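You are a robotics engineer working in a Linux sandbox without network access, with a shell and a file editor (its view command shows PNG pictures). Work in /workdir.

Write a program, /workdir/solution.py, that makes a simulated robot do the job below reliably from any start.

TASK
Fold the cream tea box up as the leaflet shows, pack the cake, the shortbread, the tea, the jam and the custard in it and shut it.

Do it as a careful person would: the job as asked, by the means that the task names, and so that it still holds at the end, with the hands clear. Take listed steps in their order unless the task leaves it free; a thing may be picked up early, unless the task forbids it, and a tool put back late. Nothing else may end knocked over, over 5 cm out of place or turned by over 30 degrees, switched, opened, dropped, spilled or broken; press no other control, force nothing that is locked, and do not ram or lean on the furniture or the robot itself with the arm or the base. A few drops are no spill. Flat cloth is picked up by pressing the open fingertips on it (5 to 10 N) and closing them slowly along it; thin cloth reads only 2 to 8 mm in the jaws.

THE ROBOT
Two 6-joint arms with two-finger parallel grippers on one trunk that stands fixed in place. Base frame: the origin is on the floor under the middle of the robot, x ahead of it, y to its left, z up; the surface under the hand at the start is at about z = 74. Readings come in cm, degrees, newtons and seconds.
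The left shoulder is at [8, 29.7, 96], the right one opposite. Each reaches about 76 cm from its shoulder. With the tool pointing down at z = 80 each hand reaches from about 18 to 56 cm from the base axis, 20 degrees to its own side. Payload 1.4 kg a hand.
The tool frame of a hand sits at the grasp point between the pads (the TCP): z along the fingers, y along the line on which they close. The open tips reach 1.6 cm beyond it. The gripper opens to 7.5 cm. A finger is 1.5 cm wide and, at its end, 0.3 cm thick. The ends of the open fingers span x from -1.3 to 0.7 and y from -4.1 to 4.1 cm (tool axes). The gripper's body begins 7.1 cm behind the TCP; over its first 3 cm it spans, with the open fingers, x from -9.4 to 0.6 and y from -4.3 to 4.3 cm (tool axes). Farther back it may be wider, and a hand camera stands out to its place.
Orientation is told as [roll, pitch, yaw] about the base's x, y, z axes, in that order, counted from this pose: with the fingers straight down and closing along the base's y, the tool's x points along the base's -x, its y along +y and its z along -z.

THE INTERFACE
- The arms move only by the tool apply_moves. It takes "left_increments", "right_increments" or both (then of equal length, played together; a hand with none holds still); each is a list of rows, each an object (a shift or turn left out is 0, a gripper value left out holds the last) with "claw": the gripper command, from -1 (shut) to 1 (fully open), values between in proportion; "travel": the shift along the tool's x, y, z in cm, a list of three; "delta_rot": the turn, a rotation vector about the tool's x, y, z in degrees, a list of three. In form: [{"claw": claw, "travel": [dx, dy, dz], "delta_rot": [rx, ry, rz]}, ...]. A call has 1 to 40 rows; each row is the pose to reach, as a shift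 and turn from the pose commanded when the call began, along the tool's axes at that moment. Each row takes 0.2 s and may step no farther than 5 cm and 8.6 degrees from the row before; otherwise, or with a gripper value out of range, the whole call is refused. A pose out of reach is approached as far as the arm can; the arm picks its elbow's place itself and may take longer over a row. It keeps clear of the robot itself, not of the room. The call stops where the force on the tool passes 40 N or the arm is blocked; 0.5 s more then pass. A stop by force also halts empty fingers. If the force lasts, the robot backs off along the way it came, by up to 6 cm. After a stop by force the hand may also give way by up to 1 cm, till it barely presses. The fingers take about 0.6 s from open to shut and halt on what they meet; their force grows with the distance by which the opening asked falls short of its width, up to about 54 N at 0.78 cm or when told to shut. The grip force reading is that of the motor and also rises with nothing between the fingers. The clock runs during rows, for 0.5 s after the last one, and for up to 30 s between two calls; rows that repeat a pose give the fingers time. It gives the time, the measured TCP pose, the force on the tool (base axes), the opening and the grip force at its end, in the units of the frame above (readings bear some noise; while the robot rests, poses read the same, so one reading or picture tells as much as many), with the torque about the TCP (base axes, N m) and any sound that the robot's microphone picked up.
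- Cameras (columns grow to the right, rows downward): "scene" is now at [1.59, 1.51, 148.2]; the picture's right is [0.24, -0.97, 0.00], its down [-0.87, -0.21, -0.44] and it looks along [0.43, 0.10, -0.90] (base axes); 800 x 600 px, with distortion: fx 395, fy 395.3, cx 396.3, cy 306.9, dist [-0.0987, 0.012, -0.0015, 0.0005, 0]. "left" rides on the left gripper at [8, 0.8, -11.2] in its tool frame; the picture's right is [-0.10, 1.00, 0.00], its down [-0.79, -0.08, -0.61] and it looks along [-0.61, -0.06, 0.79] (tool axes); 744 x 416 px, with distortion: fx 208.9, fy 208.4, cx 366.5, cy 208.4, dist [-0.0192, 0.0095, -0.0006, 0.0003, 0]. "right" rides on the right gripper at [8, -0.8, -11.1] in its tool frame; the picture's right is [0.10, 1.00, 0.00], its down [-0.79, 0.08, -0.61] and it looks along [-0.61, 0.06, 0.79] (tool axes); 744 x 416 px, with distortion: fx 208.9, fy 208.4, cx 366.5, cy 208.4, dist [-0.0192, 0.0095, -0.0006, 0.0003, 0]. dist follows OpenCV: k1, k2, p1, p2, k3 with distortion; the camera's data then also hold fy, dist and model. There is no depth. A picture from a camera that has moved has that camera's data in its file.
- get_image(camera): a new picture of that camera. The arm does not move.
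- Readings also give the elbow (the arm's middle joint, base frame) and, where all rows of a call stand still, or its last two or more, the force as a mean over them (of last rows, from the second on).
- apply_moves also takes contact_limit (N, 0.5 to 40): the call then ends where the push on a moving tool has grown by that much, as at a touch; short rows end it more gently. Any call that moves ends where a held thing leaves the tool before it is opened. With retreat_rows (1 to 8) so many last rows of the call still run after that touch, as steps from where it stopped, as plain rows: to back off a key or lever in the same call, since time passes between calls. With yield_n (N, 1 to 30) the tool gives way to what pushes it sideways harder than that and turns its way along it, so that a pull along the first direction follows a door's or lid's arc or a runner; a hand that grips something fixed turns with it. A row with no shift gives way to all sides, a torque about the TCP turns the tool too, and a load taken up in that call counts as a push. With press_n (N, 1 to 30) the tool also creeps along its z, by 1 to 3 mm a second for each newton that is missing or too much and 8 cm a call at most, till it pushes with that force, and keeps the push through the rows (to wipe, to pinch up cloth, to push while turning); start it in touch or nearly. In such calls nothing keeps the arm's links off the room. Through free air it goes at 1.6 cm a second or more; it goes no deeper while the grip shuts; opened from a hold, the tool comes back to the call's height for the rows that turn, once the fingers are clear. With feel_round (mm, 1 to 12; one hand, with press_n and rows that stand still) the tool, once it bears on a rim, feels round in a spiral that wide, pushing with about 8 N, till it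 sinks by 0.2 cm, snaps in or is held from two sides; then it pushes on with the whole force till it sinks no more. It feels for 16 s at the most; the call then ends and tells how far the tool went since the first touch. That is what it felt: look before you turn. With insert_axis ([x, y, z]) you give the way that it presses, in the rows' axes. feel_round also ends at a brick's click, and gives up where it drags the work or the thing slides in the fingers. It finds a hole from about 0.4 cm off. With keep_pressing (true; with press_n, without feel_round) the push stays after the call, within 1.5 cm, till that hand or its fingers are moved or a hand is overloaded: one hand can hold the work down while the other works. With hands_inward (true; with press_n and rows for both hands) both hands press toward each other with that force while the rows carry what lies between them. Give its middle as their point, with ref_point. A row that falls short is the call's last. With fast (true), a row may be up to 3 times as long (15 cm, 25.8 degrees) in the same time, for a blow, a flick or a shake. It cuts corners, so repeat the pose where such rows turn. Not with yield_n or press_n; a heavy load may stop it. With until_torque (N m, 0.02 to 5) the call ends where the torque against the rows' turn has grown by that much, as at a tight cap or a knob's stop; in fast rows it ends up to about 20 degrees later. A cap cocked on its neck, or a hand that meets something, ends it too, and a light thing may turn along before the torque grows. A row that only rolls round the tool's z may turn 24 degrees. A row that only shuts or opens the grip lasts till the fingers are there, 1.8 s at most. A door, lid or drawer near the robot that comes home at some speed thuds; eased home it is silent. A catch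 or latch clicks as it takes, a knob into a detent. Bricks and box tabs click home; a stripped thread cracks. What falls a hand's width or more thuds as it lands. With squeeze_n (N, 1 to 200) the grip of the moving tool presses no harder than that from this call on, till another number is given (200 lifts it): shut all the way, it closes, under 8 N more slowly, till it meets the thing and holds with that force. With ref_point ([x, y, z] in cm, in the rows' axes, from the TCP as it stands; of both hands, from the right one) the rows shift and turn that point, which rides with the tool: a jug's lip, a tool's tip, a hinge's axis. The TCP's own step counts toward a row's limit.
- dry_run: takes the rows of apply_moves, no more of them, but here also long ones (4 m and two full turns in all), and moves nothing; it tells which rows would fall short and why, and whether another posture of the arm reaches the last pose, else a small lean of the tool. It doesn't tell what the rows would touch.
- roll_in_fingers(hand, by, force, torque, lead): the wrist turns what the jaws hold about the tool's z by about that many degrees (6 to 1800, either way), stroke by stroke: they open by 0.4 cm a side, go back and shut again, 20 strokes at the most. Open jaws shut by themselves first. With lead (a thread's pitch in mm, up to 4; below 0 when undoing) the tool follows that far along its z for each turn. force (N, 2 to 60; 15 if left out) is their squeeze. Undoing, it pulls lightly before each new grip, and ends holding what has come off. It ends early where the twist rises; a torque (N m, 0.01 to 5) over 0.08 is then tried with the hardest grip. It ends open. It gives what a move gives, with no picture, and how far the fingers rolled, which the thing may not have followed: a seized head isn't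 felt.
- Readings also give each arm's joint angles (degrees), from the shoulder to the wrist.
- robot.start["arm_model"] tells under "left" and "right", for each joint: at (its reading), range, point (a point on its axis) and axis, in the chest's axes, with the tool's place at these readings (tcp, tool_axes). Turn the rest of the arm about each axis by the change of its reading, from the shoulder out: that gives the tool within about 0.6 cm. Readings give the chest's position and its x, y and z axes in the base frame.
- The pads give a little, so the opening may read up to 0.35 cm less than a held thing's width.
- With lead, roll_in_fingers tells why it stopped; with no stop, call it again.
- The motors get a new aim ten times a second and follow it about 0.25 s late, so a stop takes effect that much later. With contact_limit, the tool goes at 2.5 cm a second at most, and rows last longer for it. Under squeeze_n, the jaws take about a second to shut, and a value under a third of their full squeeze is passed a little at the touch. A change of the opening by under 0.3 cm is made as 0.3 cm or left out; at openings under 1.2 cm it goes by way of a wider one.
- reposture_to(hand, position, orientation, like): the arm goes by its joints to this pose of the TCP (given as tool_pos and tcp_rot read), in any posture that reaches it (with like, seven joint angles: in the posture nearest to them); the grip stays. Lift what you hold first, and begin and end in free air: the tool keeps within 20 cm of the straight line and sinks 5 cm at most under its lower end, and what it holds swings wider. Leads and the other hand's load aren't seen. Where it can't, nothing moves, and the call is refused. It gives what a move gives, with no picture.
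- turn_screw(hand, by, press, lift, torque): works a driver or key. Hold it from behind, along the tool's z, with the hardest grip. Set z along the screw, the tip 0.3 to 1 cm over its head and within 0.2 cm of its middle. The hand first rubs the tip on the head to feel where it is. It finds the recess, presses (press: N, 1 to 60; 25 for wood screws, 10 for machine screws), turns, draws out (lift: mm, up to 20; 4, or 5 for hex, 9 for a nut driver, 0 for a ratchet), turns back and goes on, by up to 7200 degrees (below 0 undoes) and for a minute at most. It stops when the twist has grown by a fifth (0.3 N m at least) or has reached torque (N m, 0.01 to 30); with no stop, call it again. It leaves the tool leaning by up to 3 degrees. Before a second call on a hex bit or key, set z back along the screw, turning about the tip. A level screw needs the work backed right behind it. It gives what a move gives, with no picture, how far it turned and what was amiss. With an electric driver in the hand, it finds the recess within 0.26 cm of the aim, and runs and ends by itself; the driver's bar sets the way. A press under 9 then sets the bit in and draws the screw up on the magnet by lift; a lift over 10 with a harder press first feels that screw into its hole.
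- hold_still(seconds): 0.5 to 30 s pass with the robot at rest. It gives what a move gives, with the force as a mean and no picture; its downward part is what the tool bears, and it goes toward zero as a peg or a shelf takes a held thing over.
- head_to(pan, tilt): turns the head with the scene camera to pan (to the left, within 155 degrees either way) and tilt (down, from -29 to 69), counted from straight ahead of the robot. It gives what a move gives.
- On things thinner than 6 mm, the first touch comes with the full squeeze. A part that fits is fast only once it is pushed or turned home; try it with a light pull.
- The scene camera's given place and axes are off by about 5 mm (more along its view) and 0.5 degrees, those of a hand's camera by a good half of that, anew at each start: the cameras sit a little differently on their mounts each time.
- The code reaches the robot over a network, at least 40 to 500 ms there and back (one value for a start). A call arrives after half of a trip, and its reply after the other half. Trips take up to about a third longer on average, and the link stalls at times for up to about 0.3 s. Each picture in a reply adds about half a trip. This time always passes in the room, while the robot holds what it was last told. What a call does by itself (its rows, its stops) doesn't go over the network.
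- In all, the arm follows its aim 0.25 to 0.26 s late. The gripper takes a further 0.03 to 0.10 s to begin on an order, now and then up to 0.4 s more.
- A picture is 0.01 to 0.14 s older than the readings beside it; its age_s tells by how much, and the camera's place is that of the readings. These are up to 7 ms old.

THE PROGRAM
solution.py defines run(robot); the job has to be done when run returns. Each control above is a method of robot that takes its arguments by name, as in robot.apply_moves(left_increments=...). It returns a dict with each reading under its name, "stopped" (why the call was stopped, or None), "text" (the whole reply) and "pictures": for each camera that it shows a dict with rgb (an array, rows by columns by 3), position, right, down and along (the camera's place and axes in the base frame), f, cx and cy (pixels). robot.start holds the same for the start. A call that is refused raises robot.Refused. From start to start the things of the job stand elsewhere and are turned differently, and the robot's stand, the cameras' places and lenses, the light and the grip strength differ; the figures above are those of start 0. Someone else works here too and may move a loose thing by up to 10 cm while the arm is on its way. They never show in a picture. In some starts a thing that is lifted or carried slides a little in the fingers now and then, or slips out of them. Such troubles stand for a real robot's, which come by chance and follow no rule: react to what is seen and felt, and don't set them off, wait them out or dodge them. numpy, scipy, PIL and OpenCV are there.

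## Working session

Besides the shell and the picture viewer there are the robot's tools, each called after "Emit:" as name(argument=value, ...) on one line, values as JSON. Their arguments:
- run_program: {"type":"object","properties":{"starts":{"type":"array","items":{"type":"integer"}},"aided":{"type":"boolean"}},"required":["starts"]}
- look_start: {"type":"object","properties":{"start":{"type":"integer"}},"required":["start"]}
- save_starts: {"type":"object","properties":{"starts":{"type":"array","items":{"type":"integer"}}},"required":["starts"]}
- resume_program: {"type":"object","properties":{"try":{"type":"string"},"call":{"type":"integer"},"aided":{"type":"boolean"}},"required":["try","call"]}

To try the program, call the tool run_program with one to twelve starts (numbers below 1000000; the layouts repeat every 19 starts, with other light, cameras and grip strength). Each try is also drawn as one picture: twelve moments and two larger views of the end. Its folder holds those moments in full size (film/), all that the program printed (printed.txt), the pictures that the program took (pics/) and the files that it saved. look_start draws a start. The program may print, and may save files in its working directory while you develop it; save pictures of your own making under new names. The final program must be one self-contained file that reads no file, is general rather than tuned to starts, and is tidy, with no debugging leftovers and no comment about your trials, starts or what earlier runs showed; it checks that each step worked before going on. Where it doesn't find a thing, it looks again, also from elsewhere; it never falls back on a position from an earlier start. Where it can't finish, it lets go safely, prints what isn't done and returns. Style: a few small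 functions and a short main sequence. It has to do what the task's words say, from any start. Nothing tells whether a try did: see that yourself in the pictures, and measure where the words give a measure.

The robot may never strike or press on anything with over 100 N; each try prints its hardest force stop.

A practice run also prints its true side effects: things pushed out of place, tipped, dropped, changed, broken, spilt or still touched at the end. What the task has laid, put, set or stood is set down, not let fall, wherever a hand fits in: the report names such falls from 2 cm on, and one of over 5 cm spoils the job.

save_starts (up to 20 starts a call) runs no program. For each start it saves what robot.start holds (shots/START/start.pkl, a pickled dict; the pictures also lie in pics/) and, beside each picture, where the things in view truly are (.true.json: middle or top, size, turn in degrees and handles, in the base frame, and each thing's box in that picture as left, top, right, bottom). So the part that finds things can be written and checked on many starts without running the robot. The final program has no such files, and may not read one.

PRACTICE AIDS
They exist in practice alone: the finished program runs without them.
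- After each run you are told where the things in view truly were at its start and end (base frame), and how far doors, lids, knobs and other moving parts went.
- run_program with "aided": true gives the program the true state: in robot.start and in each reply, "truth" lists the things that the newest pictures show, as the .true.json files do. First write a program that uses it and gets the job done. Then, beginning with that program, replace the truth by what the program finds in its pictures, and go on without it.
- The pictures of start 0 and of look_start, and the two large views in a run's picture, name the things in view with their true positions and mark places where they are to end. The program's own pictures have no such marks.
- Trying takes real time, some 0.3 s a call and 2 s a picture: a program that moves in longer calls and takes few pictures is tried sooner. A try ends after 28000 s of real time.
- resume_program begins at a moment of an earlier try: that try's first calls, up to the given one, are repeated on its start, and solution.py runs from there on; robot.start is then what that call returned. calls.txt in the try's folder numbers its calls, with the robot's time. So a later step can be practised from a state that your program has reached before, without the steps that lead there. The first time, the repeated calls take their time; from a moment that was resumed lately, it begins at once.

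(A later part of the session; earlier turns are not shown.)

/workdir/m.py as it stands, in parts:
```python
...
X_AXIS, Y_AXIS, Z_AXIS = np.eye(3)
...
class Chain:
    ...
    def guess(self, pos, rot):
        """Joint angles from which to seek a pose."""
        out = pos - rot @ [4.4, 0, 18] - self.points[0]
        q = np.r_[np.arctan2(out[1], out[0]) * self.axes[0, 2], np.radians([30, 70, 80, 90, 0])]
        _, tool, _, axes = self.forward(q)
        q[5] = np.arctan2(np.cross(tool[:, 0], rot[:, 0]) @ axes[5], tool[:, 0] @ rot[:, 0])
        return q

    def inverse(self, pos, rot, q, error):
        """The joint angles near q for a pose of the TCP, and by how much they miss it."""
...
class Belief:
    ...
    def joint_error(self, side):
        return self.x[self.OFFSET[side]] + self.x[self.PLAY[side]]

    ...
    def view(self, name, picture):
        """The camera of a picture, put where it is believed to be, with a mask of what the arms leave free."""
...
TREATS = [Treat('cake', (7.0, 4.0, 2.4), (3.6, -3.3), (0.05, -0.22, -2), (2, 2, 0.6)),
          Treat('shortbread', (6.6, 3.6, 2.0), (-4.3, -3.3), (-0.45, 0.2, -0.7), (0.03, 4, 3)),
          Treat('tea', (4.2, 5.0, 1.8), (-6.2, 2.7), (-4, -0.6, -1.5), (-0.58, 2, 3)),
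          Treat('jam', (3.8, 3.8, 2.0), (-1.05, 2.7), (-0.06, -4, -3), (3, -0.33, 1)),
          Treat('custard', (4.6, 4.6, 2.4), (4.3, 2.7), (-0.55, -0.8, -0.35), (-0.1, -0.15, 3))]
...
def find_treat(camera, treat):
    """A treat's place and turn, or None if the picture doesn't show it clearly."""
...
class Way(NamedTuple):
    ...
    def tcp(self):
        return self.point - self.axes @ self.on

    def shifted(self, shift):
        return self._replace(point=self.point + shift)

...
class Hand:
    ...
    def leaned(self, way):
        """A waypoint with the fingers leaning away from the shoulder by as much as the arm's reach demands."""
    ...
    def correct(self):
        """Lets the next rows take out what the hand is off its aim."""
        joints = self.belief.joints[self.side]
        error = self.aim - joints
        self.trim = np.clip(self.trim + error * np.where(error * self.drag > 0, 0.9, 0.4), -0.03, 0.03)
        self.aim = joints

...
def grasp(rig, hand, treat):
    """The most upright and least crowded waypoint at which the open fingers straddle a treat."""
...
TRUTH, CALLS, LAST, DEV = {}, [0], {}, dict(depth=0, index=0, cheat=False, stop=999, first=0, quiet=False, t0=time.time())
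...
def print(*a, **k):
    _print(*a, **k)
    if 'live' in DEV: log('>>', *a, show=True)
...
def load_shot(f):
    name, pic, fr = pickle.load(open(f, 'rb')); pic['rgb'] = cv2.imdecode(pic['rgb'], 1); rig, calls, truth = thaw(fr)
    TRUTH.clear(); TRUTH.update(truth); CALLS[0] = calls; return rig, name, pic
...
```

Emit:
run_program(starts=[9,5,10,4], aided=true)

```text
start 9: the program crashed; ended at 89 s after 55 calls; force stops 0; side effects: none; picture: runs/065_start9/film.png
truly, at the start (base frame, cm): cream tea box middle [39.3, -10.7, 74.1], turned 177.0 degrees; cake middle [24.3, 31.7, 75.2], turned 40.0 degrees; cream tea box inside top [39.3, -10.8, 74.3], turned 177.0 degrees; shortbread middle [30.7, 14.3, 75.0], turned -126.0 degrees; tea middle [47.9, 35.7, 74.9], turned -82.0 degrees; jam middle [53.3, 17.2, 75.0], turned -121.0 degrees; custard middle [43.6, 19.3, 75.2], turned 138.0 degrees; cream tea box right front ear middle [27.6, 0.7, 74.1], turned to -0.0 degrees (shut 90.0, open 0.0); cream tea box right side middle [27.0, -10.0, 74.1], turned to 0.0 degrees (shut 90.0, open 0.0); cream tea box front wall middle [39.9, 0.1, 74.1], turned to -0.0 degrees (shut 90.0, open 0.0); cream tea box wall top middle [40.1, 3.1, 74.1], turned to -0.0 degrees (shut 90.0, open 0.0); cream tea box right back ear middle [26.4, -20.7, 74.1], turned to 0.0 degrees (shut 90.0, open 0.0); cream tea box inner wall middle [40.2, 6.1, 74.1], turned to -0.0 degrees (shut 90.0, open 0.0); cream tea box back wall middle [38.7, -21.5, 74.1], turned to -0.0 degrees (shut 90.0, open 0.0); cream tea box left front ear middle [52.2, -0.6, 74.1], turned to -0.0 degrees (shut 90.0, open 0.0); cream tea box left side middle [51.6, -11.4, 74.1], turned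 to 0.0 degrees (shut 90.0, open 0.0)
truly, at the end (base frame, cm): cream tea box middle [39.3, -10.7, 74.1], turned 177.0 degrees; cake middle [24.3, 31.7, 75.2], turned 40.0 degrees; cream tea box inside top [39.3, -10.8, 74.3], turned 177.0 degrees; shortbread middle [33.9, 29.3, 75.0], turned 179.0 degrees; tea middle [47.9, 35.7, 74.9], turned -82.0 degrees; jam middle [53.3, 17.2, 75.0], turned -121.0 degrees; custard middle [43.6, 19.3, 75.2], turned 138.0 degrees; cream tea box inner wall middle [40.2, 6.1, 74.1], turned to -0.0 degrees (shut 90.0, open 0.0); cream tea box left front ear middle [52.2, -0.6, 74.1], turned to -0.0 degrees (shut 90.0, open 0.0); cream tea box wall top middle [40.1, 3.1, 74.1], turned to -0.0 degrees (shut 90.0, open 0.0); cream tea box front wall middle [39.9, 0.1, 74.1], turned to -0.0 degrees (shut 90.0, open 0.0); cream tea box left side middle [51.6, -11.4, 74.1], turned to 0.0 degrees (shut 90.0, open 0.0); cream tea box right lid wing middle [26.9, -31.5, 74.1], turned to 0.0 degrees (shut 90.0, open 0.0); cream tea box lid flap middle [37.6, -41.6, 74.1], turned to 0.0 degrees (shut 90.0, open 0.0); cream tea box right front ear middle [27.6, 0.7, 74.1], turned to -0.0 degrees (shut 90.0, open 0.0); leaflet middle [64.5, -15.4, 87.3], turned -92.0 degrees
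truly, parts that move: cream tea box right front ear turns from 90 (shut) to 0 (open) degrees: -0 at the start, -0 to -0 on the way, -0 at the end; cream tea box right side turns from 90 (shut) to 0 (open) degrees: 0 at the start, 0 to 0 on the way, 0 at the end; cream tea box front wall turns from 90 (shut) to 0 (open) degrees: -0 at the start, -0 to -0 on the way, -0 at the end; cream tea box wall top turns from 90 (shut) to 0 (open) degrees: -0 at the start, -0 to -0 on the way, -0 at the end; cream tea box right back ear turns from 90 (shut) to 0 (open) degrees: 0 at the start, 0 to 0 on the way, 0 at the end; cream tea box inner wall turns from 90 (shut) to 0 (open) degrees: -0 at the start, -0 to -0 on the way, -0 at the end; cream tea box back wall turns from 90 (shut) to 0 (open) degrees: -0 at the start, -0 to -0 on the way, -0 at the end; cream tea box left front ear turns from 90 (shut) to 0 (open) degrees: -0 at the start, -0 to -0 on the way, -0 at the end
 in move
    try: _move(rig, hand, *a, **k)
         ~~~~~^^^^^^^^^^^^^^^^^^^^
  File "solution.py", line 855, in move
    self.play({hand: rows + rows[-1:] * rest}, **options)
    ~~~~~~~~~^^^^^^^^^^^^^^^^^^^^^^^^^^^^^^^^^^^^^^^^^^^^
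  File "solution.py", line 838, in play
    reply = self.note(self.robot.apply_moves(
                      ~~~~~~~~~~~~~~~~~~~~~~^
        **{hand.side + '_increments': hand.increments(rows) for hand, rows in part.items()}, **options))
        ^^^^^^^^^^^^^^^^^^^^^^^^^^^^^^^^^^^^^^^^^^^^^^^^^^^^^^^^^^^^^^^^^^^^^^^^^^^^^^^^^^^^^^^^^^^^^^^
  File "solution.py", line 1579, in g
    r = f(**kw); CALLS[0] += 1; s.eat(r)
           ~~~~~~~~~~~~^^
Refused: row 1 steps farther than a row can; nothing moved

During handling of the above exception, another exception occurred:

Traceback (most recent call last):
  File "solution.py", line 1689, in run
    try: _run(robot)
         ~~~~^^^^^^^
  File "solution.py", line 1554, in run
    let_go(rig)
    ~~~~~~^^^^^
  File "solution.py", line 931, in let_go
    rig.move(hand, [way, hand.raised(way, 12)], 1.5, squeeze_n=200)
    ~~~~~~~~^^^^^^^^^^^^^^^^^^^^^^^^^^^^^^^^^^^^^^^^^^^^^^^^^^^^^^^
  File "solution.py", line 1652, in move
    try: _move(rig, hand, *a, **k)
         ~~~~~^^^^^^^^^^^^^^^^^^^^
  File "solution.py", line 855, in move
    self.play({hand: rows + rows[-1:] * rest}, **options)
    ~~~~~~~~~^^^^^^^^^^^^^^^^^^^^^^^^^^^^^^^^^^^^^^^^^^^^
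  File "solution.py", line 838, in play
    reply = self.note(self.robot.apply_moves(
                      ~~~~~~~~~~~~~~~~~~~~~~^
  File "solution.py", line 1579, in g
    r = f(**kw); CALLS[0] += 1; s.eat(r)
Refused: row 1 steps farther than a row can; nothing moved

start 5: the program ran to its end; ended at 486 s after 273 calls; force stops 0; side effects: none; picture: runs/065_start5/film.png
truly, at the start (base frame, cm): cream tea box middle [45.4, -21.0, 74.1], turned 132.0 degrees; cake middle [54.9, 7.4, 75.2], turned -48.0 degrees; cream tea box inside top [45.3, -21.1, 74.3], turned 132.0 degrees; shortbread middle [32.3, 4.3, 75.0], turned 96.0 degrees; tea middle [39.9, 19.5, 74.9], turned 128.0 degrees; jam middle [49.0, 19.8, 75.0], turned -77.0 degrees; custard middle [70.2, 7.3, 75.2], turned 175.0 degrees; cream tea box right side middle [37.2, -11.9, 74.1], turned to 0.0 degrees (shut 90.0, open 0.0); cream tea box right back ear middle [29.2, -19.1, 74.1], turned to 0.0 degrees (shut 90.0, open 0.0); cream tea box right front ear middle [45.1, -4.7, 74.1], turned to -0.0 degrees (shut 90.0, open 0.0); cream tea box back wall middle [37.4, -28.3, 74.1], turned to -0.0 degrees (shut 90.0, open 0.0); cream tea box right lid wing middle [21.9, -27.1, 74.1], turned to 0.0 degrees (shut 90.0, open 0.0); cream tea box front wall middle [53.4, -13.8, 74.1], turned to -0.0 degrees (shut 90.0, open 0.0); cream tea box lid middle [29.7, -35.2, 74.1], turned to -0.0 degrees (shut 90.0, open 0.0); cream tea box wall top middle [55.7, -11.8, 74.1], turned to -0.0 degrees (shut 90.0, open 0.0); cream tea box inner wall middle [57.8, -9.8, 74.1], turned to -0.0 degrees (shut 90.0, open 0.0)
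truly, at the end (base frame, cm): cream tea box middle [35.5, -9.5, 74.2], turned 146.0 degrees; cake middle [31.4, 40.1, 75.2], turned 21.0 degrees; cream tea box inside top [35.4, -9.7, 74.3], turned 146.0 degrees; shortbread middle [30.9, 30.9, 75.0], turned -179.0 degrees; tea middle [39.9, 19.5, 74.9], turned 128.0 degrees; jam middle [29.8, 21.8, 75.0], turned -82.0 degrees; custard middle [50.7, 31.0, 75.2], turned -170.0 degrees; cream tea box left back ear middle [39.8, -25.3, 74.2], turned to 0.1 degrees (shut 90.0, open 0.0); cream tea box front wall middle [41.5, -0.5, 74.2], turned to 0.0 degrees (shut 90.0, open 0.0); cream tea box wall top middle [43.2, 2.0, 74.2], turned to 0.0 degrees (shut 90.0, open 0.0); cream tea box right front ear middle [31.3, 6.2, 74.2], turned to 0.0 degrees (shut 90.0, open 0.0); cream tea box left lid wing middle [33.0, -33.6, 74.2], turned to 0.0 degrees (shut 90.0, open 0.0); cream tea box inner wall middle [44.8, 4.4, 74.2], turned to -0.0 degrees (shut 90.0, open 0.0); cream tea box back wall middle [29.5, -18.5, 74.2], turned to -0.0 degrees (shut 90.0, open 0.0); cream tea box right side middle [25.3, -2.7, 74.2], turned to 0.1 degrees (shut 90.0, open 0.0); cream tea box lid middle [23.8, -27.1, 74.1], turned to 0.0 degrees (shut 90.0, open 0.0)
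truly, parts that move: cream tea box right side turns from 90 (shut) to 0 (open) degrees: 0 at the start, 0 to 0.1 on the way, 0.1 at the end; cream tea box right back ear turns from 90 (shut) to 0 (open) degrees: 0 at the start, 0 to 0.1 on the way, 0.1 at the end; cream tea box right front ear turns from 90 (shut) to 0 (open) degrees: -0 at the start, -0 to 0.1 on the way, 0 at the end; cream tea box back wall turns from 90 (shut) to 0 (open) degrees: -0 at the start, -0 to -0 on the way, -0 at the end; cream tea box right lid wing turns from 90 (shut) to 0 (open) degrees: 0 at the start, 0 to 0 on the way, 0 at the end; cream tea box front wall turns from 90 (shut) to 0 (open) degrees: -0 at the start, -0 to 0.1 on the way, 0 at the end; cream tea box lid turns from 90 (shut) to 0 (open) degrees: -0 at the start, -0 to -0 on the way, 0 at the end; cream tea box wall top turns from 90 (shut) to 0 (open) degrees: -0 at the start, -0 to -0 on the way, 0 at the end
Gave up: could not fold the left side. Not done: fold tray, crease lid, pack, shut

start 10: the program ran to its end; ended at 258 s after 146 calls; force stops 0; side effects: none; picture: runs/065_start10/film.png
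truly, at the start (base frame, cm): cream tea box middle [44.5, -21.6, 74.1], turned -173.0 degrees; cake middle [53.9, 15.2, 75.2], turned -110.0 degrees; cream tea box inside top [44.5, -21.8, 74.3], turned -173.0 degrees; shortbread middle [62.6, 8.1, 75.0], turned 43.0 degrees; tea middle [48.0, 6.6, 74.9], turned 102.0 degrees; jam middle [37.3, 3.1, 75.0], turned 55.0 degrees; custard middle [38.2, 12.0, 75.2], turned 160.0 degrees; cream tea box right side middle [32.3, -23.0, 74.1], turned to 0.0 degrees (shut 90.0, open 0.0); cream tea box right front ear middle [31.1, -12.4, 74.1], turned to -0.0 degrees (shut 90.0, open 0.0); cream tea box front wall middle [43.3, -10.9, 74.1], turned to -0.0 degrees (shut 90.0, open 0.0); cream tea box wall top middle [42.9, -7.9, 74.1], turned to -0.0 degrees (shut 90.0, open 0.0); cream tea box right back ear middle [33.6, -33.7, 74.1], turned to 0.0 degrees (shut 90.0, open 0.0); cream tea box inner wall middle [42.6, -5.0, 74.1], turned to -0.0 degrees (shut 90.0, open 0.0); cream tea box back wall middle [45.8, -32.4, 74.1], turned to -0.0 degrees (shut 90.0, open 0.0); cream tea box left side middle [56.8, -20.2, 74.1], turned to 0.0 degrees (shut 90.0, open 0.0); cream tea box left front ear middle [55.5, -9.5, 74.1], turned to -0.0 degrees (shut 90.0, open 0.0)
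truly, at the end (base frame, cm): cream tea box middle [44.5, -21.6, 74.1], turned -173.0 degrees; cake middle [51.2, 29.5, 75.2], turned 180.0 degrees; cream tea box inside top [44.5, -21.8, 74.3], turned -173.0 degrees; shortbread middle [66.3, 5.3, 75.0], turned 56.0 degrees; tea middle [30.5, 20.7, 74.9], turned 68.0 degrees; jam middle [40.2, 29.4, 75.0], turned 100.0 degrees; custard middle [30.1, 29.7, 75.2], turned -170.0 degrees; cream tea box right lid wing middle [35.9, -44.2, 74.1], turned to 0.0 degrees (shut 90.0, open 0.0); cream tea box right back ear middle [33.6, -33.7, 74.1], turned to 0.0 degrees (shut 90.0, open 0.0); cream tea box lid middle [47.0, -42.6, 74.1], turned to 0.0 degrees (shut 90.0, open 0.0); cream tea box right side middle [32.3, -23.0, 74.1], turned to 0.0 degrees (shut 90.0, open 0.0); cream tea box lid flap middle [48.1, -52.4, 74.1], turned to 0.0 degrees (shut 90.0, open 0.0); cream tea box back wall middle [45.8, -32.4, 74.1], turned to -0.0 degrees (shut 90.0, open 0.0); cream tea box right front ear middle [31.1, -12.4, 74.1], turned to -0.0 degrees (shut 90.0, open 0.0); cream tea box left lid wing middle [58.2, -41.6, 74.1], turned to 0.0 degrees (shut 90.0, open 0.0)
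truly, parts that move: cream tea box right side turns from 90 (shut) to 0 (open) degrees: 0 at the start, 0 to 0 on the way, 0 at the end; cream tea box right front ear turns from 90 (shut) to 0 (open) degrees: -0 at the start, -0 to -0 on the way, -0 at the end; cream tea box front wall turns from 90 (shut) to 0 (open) degrees: -0 at the start, -0 to -0 on the way, -0 at the end; cream tea box wall top turns from 90 (shut) to 0 (open) degrees: -0 at the start, -0 to -0 on the way, -0 at the end; cream tea box right back ear turns from 90 (shut) to 0 (open) degrees: 0 at the start, 0 to 0 on the way, 0 at the end; cream tea box inner wall turns from 90 (shut) to 0 (open) degrees: -0 at the start, -0 to -0 on the way, -0 at the end; cream tea box back wall turns from 90 (shut) to 0 (open) degrees: -0 at the start, -0 to -0 on the way, -0 at the end; cream tea box left side turns from 90 (shut) to 0 (open) degrees: 0 at the start, 0 to 0 on the way, 0 at the end
Stopped while trying to set the shortbread aside: the shortbread is out of reach
Stopped while trying to set the shortbread aside: the shortbread is out of reach
Stopped while trying to set the shortbread aside: the shortbread is out of reach
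Gave up: could not set the shortbread aside. Not done: get ready, fold tray, crease lid, pack, shut

start 4: the program ran to its end; ended at 198 s after 122 calls; force stops 0; side effects: none; picture: runs/065_start4/film.png
truly, at the start (base frame, cm): cream tea box middle [32.5, -9.1, 74.1], turned 147.0 degrees; cake middle [25.2, 30.5, 75.2], turned -166.0 degrees; cream tea box inside top [32.4, -9.2, 74.3], turned 147.0 degrees; shortbread middle [46.8, 20.2, 75.0], turned 110.0 degrees; tea middle [25.9, 16.0, 74.9], turned 123.0 degrees; jam middle [38.4, 17.5, 75.0], turned 0.0 degrees; custard middle [43.0, 36.0, 75.2], turned 102.0 degrees; cream tea box right side middle [22.2, -2.3, 74.1], turned to 0.0 degrees (shut 90.0, open 0.0); cream tea box right front ear middle [28.1, 6.7, 74.1], turned to -0.0 degrees (shut 90.0, open 0.0); cream tea box right back ear middle [16.3, -11.4, 74.1], turned to 0.0 degrees (shut 90.0, open 0.0); cream tea box front wall middle [38.4, 0.0, 74.1], turned to -0.0 degrees (shut 90.0, open 0.0); cream tea box back wall middle [26.6, -18.1, 74.1], turned to -0.0 degrees (shut 90.0, open 0.0); cream tea box wall top middle [40.1, 2.5, 74.1], turned to -0.0 degrees (shut 90.0, open 0.0); cream tea box inner wall middle [41.7, 5.0, 74.1], turned to -0.0 degrees (shut 90.0, open 0.0); cream tea box left side middle [42.8, -15.8, 74.1], turned to 0.0 degrees (shut 90.0, open 0.0); cream tea box left front ear middle [48.7, -6.8, 74.1], turned to -0.0 degrees (shut 90.0, open 0.0)
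truly, at the end (base frame, cm): cream tea box middle [39.6, -10.3, 74.2], turned 151.0 degrees; cake middle [25.2, 30.5, 75.2], turned -166.0 degrees; cream tea box inside top [39.5, -10.4, 74.3], turned 151.0 degrees; shortbread middle [46.8, 20.2, 75.0], turned 110.0 degrees; tea middle [35.4, 29.0, 74.9], turned 89.0 degrees; jam middle [28.6, 20.6, 75.0], turned -7.0 degrees; custard middle [43.0, 36.0, 75.2], turned 102.0 degrees; cream tea box back wall middle [34.3, -19.7, 74.2], turned to 0.0 degrees (shut 90.0, open 0.0); cream tea box right side middle [28.8, -4.2, 74.2], turned to 0.0 degrees (shut 90.0, open 0.0); cream tea box front wall middle [44.9, -0.8, 74.2], turned to 0.0 degrees (shut 90.0, open 0.0); cream tea box right back ear middle [23.6, -13.6, 74.2], turned to 0.0 degrees (shut 90.0, open 0.0); cream tea box left side middle [50.3, -16.3, 74.2], turned to 0.0 degrees (shut 90.0, open 0.0); cream tea box left back ear middle [45.0, -25.7, 74.2], turned to 0.0 degrees (shut 90.0, open 0.0); cream tea box wall top middle [46.3, 1.8, 74.2], turned to 0.0 degrees (shut 90.0, open 0.0); cream tea box right front ear middle [34.1, 5.1, 74.2], turned to 0.0 degrees (shut 90.0, open 0.0); cream tea box lid middle [29.2, -28.7, 74.2], turned to -0.0 degrees (shut 90.0, open 0.0)
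truly, parts that move: cream tea box right side turns from 90 (shut) to 0 (open) degrees: 0 at the start, 0 to 0 on the way, 0 at the end; cream tea box right front ear turns from 90 (shut) to 0 (open) degrees: -0 at the start, -0 to -0 on the way, 0 at the end; cream tea box right back ear turns from 90 (shut) to 0 (open) degrees: 0 at the start, 0 to 0 on the way, 0 at the end; cream tea box front wall turns from 90 (shut) to 0 (open) degrees: -0 at the start, -0 to 0.1 on the way, 0 at the end; cream tea box back wall turns from 90 (shut) to 0 (open) degrees: -0 at the start, -0 to -0 on the way, 0 at the end; cream tea box wall top turns from 90 (shut) to 0 (open) degrees: -0 at the start, -0 to -0 on the way, 0 at the end; cream tea box inner wall turns from 90 (shut) to 0 (open) degrees: -0 at the start, -0 to -0 on the way, -0 at the end; cream tea box left side turns from 90 (shut) to 0 (open) degrees: 0 at the start, 0 to 0 on the way, 0 at the end
Gave up: could not slide the box into place. Not done: get ready, fold tray, crease lid, pack, shut
```

```bash
cd /workdir; for s in 9 5 10 4; do echo "=== $s"; cut -c1-210 runs/065_start$s/steps.log | head -34; done; tail -12 runs/065_start9/moves.log | cut -c1-200
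```

```text
=== 9
#1 find_box c0 t0
#5 clear_the_way c23 t43
#5 set the shortbread aside c25 t47
#5 set the jam aside c47 t79
>> Stopped while trying to set the jam aside: the left hand cannot reach [53. 18. 78.]
=== 5
#1 find_box c0 t0
#5 clear_the_way c23 t40
#5 set the shortbread aside c25 t46
#5 set the jam aside c43 t74
#5 set the cake aside c61 t102
#5 set the custard aside c81 t132
#6 slide_box c102 t190
#6 slide the box into place c103 t191
 look 113 0.08 0 [39. -14.2 -35.] err [-0.1 -0.2 37.2]
 look 124 0.084 0 [37.5 -11.6 -35.] err [0.2 -1.2 24.4]
 look 136 0.08 0 [36.9 -10.6 -35.] err [1.5 -1.7 28.6]
 look 148 0.11 0 [35.5 -9.6 -34.] err [2.2 -1.5 30.7]
 look 178 0.054 0 [35.5 -9.6 -34.] err [1.7 -1.2 32.9]
#14 fold the left side c178 t300
 look 195 0.029 -4.2e+02 [35.5 -9.6 -34.] err [0.9 -1.2 31.5] LS:-0/112
 look 206 0.052 -3.7e+02 [35.5 -9.6 -34.] err [1.6 -2.1 26.6] LS:-0/112
 look 220 0.052 -3.8e+02 [35.5 -9.5 -34.] err [1.4 -2.1 27.6] LS:-0/112
 look 229 0.064 -3.8e+02 [35.5 -9.5 -34.] err [1.7 -1.6 28.6] LS:-0/112
 look 241 0.058 -3.9e+02 [35.5 -9.5 -34.] err [1.7 -2.1 28.2] LS:-0/110
 look 250 0.067 -4e+02 [35.5 -9.5 -34.] err [1.7 -2. 28.6] LS:-0/114
 look 262 0.056 -3.9e+02 [35.5 -9.6 -34.] err [1.6 -2.1 27.7] LS:-0/112
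 look 271 0.048 -3.9e+02 [35.5 -9.6 -34.] err [0.8 -1.8 25.4] LS:-0/113
>> Gave up: could not fold the left side. Not done: fold tray, crease lid, pack, shut
end 273 t486 real 505 cpu 51 [35.5 -9.5 -34.] err [0.8 -1.9 25.4]
=== 10
#1 find_box c0 t0
#5 clear_the_way c23 t42
#5 set the custard aside c25 t48
#5 set the jam aside c45 t79
#5 set the tea aside c66 t113
#5 set the cake aside c85 t142
#5 set the shortbread aside c106 t175
>> Stopped while trying to set the shortbread aside: the shortbread is out of reach
>> Stopped while trying to set the shortbread aside: the shortbread is out of reach
>> Stopped while trying to set the shortbread aside: the shortbread is out of reach
>> Gave up: could not set the shortbread aside. Not done: get ready, fold tray, crease lid, pack, shut
end 146 t258 real 217 cpu 29 [44.5 -21.6 7.] err [-0.8 0.2 -0.5]
=== 4
#1 find_box c0 t0
#5 clear_the_way c23 t43
#5 set the tea aside c25 t48
#5 set the jam aside c45 t78
#6 slide_box c62 t106
#6 slide the box into place c63 t108
 look 75 0.13 0 [36.8 -9.7 -33.] err [-0.5 -0.8 23.6]
 look 88 0.11 0 [37.4 -9.7 -32.] err [-1.8 -1.5 18.5]
 look 100 0.12 0 [38.2 -8.8 -31.] err [-2.4 -1.7 17.5]
 look 110 0.14 0 [39.4 -9. -30.] err [-2.5 -1.6 17.7]
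 look 120 0.13 0 [39.6 -10.3 -29.] err [-2.4 -1.5 17.4]
>> Gave up: could not slide the box into place. Not done: get ready, fold tray, crease lid, pack, shut
end 122 t198 real 190 cpu 9 [39.6 -10.3 -29.] err [-2.4 -1.5 17.4]
43 put+4 l aim [-7.5 39.8 0.3] tips [-7.5 41.6 0.3] [-7.4 38.1 0.3] F [-1. -1. 4.] w 3.54 6.1 | sho [33.9 29.3 75.] 
44 put+9 l aim [-7.5 39.8 0.4] tips [-7.6 42.1 0.3] [-7.4 37.6 0.3] F [1. -0. -1.] w 4.44 0.0 |
45 put+10 l aim [-7.5 39.8 4.9] tips [-7.5 42. 4.8] [-7.3 37.6 4.8] F [0. -0. -3.] w 4.44 0.1 |
#5 set the jam aside c47 t79
49 pick+4 l aim [12.6 28.5 4.3] tips [10.4 31.4 4.3] [15.8 26.6 4.3] F [5. -1. 0.] w 7.25 0.0 |
50 pick+4 l aim [12.6 28.5 4.3] tips [9.4 31.3 3.7] [14.7 26.4 3.5] F [10. -1. -1.] w 7.25 0.1 |
51 pick+4 l aim [12.6 28.5 4.3] tips [9.7 31.1 4.1] [15. 26.2 4.] F [-0. 1. -2.] w 7.25 0.0 |
52 pick+4 l aim [12.6 28.5 4.3] tips [10.1 31. 4.5] [15.5 26.1 4.5] F [2. 0. -2.] w 7.25 0.1 |
53 pick+12 l aim [12.2 28.6 4.1] tips [10.1 31. 4.5] [15.5 26.1 4.5] F [2. 0. -2.] w 7.25 0.1 |
>> Stopped while trying to set the jam aside: the left hand cannot reach [53. 18. 78.]
53 let_go+6 l aim [8.3 29.5 12.] tips [10.1 31. 4.5] [15.5 26.1 4.5] F [2. 0. -2.] w 7.25 0.1 |
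53 let_go+6 l aim [8.3 29.5 12.] tips [10.1 31. 4.5] [15.5 26.1 4.5] F [2. 0. -2.] w 7.25 0.1 |
```

```bash
cd /workdir && cat > t16.py <<'E'
from m import *
rig,name,pic=load_shot(sorted(glob.glob('runs/065_start9/shot_*left.pkl'))[-1]);h=rig.left;b=rig.belief
print(CALLS,np.degrees(b.joints['left']),np.degrees(h.aim),np.degrees(h.chain.low),np.degrees(h.chain.high),np.degrees(b.joint_error('left')),np.degrees(h.trim),np.degrees(h.sag))
t=TREATS[3];rig.treats[t]=find_treat(b.view(name,pic),t);w=grasp(rig,h,t);print(w.point,w.axes[:,2])
h.correct()
for k in (4,3,1.5,0):
    ww=h.leaned(w.shifted(k*Z_AXIS));e=b.joint_error('left')
    for seed in (h.aim+e,h.chain.guess(ww.tcp(),ww.axes)):
        q,m=h.chain.inverse(ww.tcp(),ww.axes,seed,e);print(k,ww.axes[:,2],np.degrees(q-e),m)
E
python3 t16.py; awk '/custard aside/,/^#6/' runs/065_start5/moves.log | cut -c1-170
```

```text
[53] [11.2 66.9 41.1 70.4 90.3 58.5] [11.23 66.83 41.76 70.18 90.41 58.65] [-148.  -88.    2.  -88.    2. -118.] [173. 118. 175.  88. 178. 118.] [-1.14  0.81 -0.84  1.26 -0.41 -3.56] [ 0.13 -0.86  0.39 -0.06 -0.27  0.11] [-0.08 -0.18  0.14 -0.22  0.15 -0.04]
[53.42 17.96 74.5 ] [ 0.  0. -1.]
4 [ 0.03 -0.01 -1.  ] [ 18.89  65.13  44.44  67.2   90.53 -38.69] 9.997687233465058e-05
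4 [ 0.03 -0.01 -1.  ] [ 18.89  65.13  44.45  67.2   90.53 -38.69] 0.00039815942724885645
3 [ 0.  0. -1.] [ 18.85  69.91  37.49  71.37  90.41 -38.73] 0.0035572333910280918
3 [ 0.  0. -1.] [ 18.85  69.91  37.48  71.37  90.41 -38.73] 0.0030729774085855865
1.5 [ 0.03 -0.01 -1.  ] [ 18.89  66.57  47.33  62.87  90.53 -38.69] 5.517768077822893e-05
1.5 [ 0.03 -0.01 -1.  ] [ 18.89  66.57  47.34  62.86  90.53 -38.69] 0.0008087360044726211
0 [ 0.  0. -1.] [ 18.85  71.61  40.94  66.22  90.41 -38.73] 3.732781827224931e-05
0 [ 0.  0. -1.] [ 18.85  71.59  40.99  66.19  90.41 -38.73] 0.00440029506516737
#5 set the custard aside c81 t132
83 pick+4 l aim [-4.3 37.3 5.] tips [-6.2 40.9 5.9] [-2. 34.9 5.9] F [-10. -6. 1.] w 7.34 0.0 |
84 pick+4 l aim [-4.3 37.3 5.] tips [-6.2 40.6 5.4] [-2.1 34.5 5.4] F [-1. 0. 1.] w 7.34 0.0 |
85 pick+4 l aim [-4.3 37.3 5.] tips [-6.2 40.5 5.4] [-2.1 34.4 5.4] F [-2. -1. 1.] w 7.34 0.0 |
86 pick+4 l aim [-4.3 37.3 5.] tips [-6.3 40.5 5.3] [-2.2 34.4 5.3] F [-2. -2. 1.] w 7.34 0.0 |
88 pick+12 l aim [-5.5 36.9 4.2] tips [-8. 39.6 2.7] [-3.9 33.5 2.8] F [8. 3. -1.] w 7.34 0.0 |
89 pick+12 l aim [-5.5 36.9 2.7] tips [-7.8 39.7 2.9] [-3.7 33.7 2.8] F [-6. -3. 2.] w 7.34 0.0 |
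90 pick+12 l aim [-5.5 36.9 1.2] tips [-8. 39.8 0.4] [-3.9 33.7 0.3] F [-10. -5. 2.] w 7.34 0.1 |
91 pick+14 l aim [-5.5 36.9 1.2] tips [-6.8 38.7 0.7] [-4.3 35.1 0.7] F [-8. -4. 2.] w 4.3 4.2 |
92 put+4 l aim [-5.5 36.9 4.5] tips [-7.2 38.6 2.2] [-4.8 35. 2.2] F [-1. -1. -3.] w 4.3 4.4 | cus [69.6 7.5 76.5] tilt2
94 put+4 l aim [-36.5 37.6 4.2] tips [-37.9 39.2 4.3] [-34.7 36.4 4.3] F [1. 0. 1.] w 4.3 4.1 | cus [50.9 31. 78.8] tilt1
95 put+4 l aim [-36.5 37.6 4.2] tips [-38.1 39. 4.2] [-34.9 36.2 4.2] F [3. 2. -3.] w 4.3 3.6 |
96 put+4 l aim [-36.5 37.6 3.2] tips [-38.2 38.8 3.] [-35. 36. 3.] F [0. -0. 1.] w 4.3 4.2 | cus [50.4 31. 77.4] tilt1
97 put+4 l aim [-36.5 37.6 1.5] tips [-38.2 38.9 1.3] [-35. 36.1 1.3] F [-0. 1. 3.] w 4.3 3.9 | cus [50.6 31. 75.8] tilt1
98 put+4 l aim [-36.5 37.6 0.6] tips [-38.1 39. 0.7] [-34.9 36.2 0.7] F [-2. -2. 3.] w 4.3 3.3 | cus [50.7 31. 75.2] 
99 put+9 l aim [-36.5 37.6 0.7] tips [-38.4 39.5 0.9] [-34.4 36.1 0.9] F [0. -1. -2.] w 5.2 0.0 |
100 put+10 l aim [-36.5 37.6 5.2] tips [-38.1 39.9 5.7] [-34.2 36.5 5.7] F [-0. 0. -3.] w 5.2 0.1 |
#6 slide_box c102 t190
```

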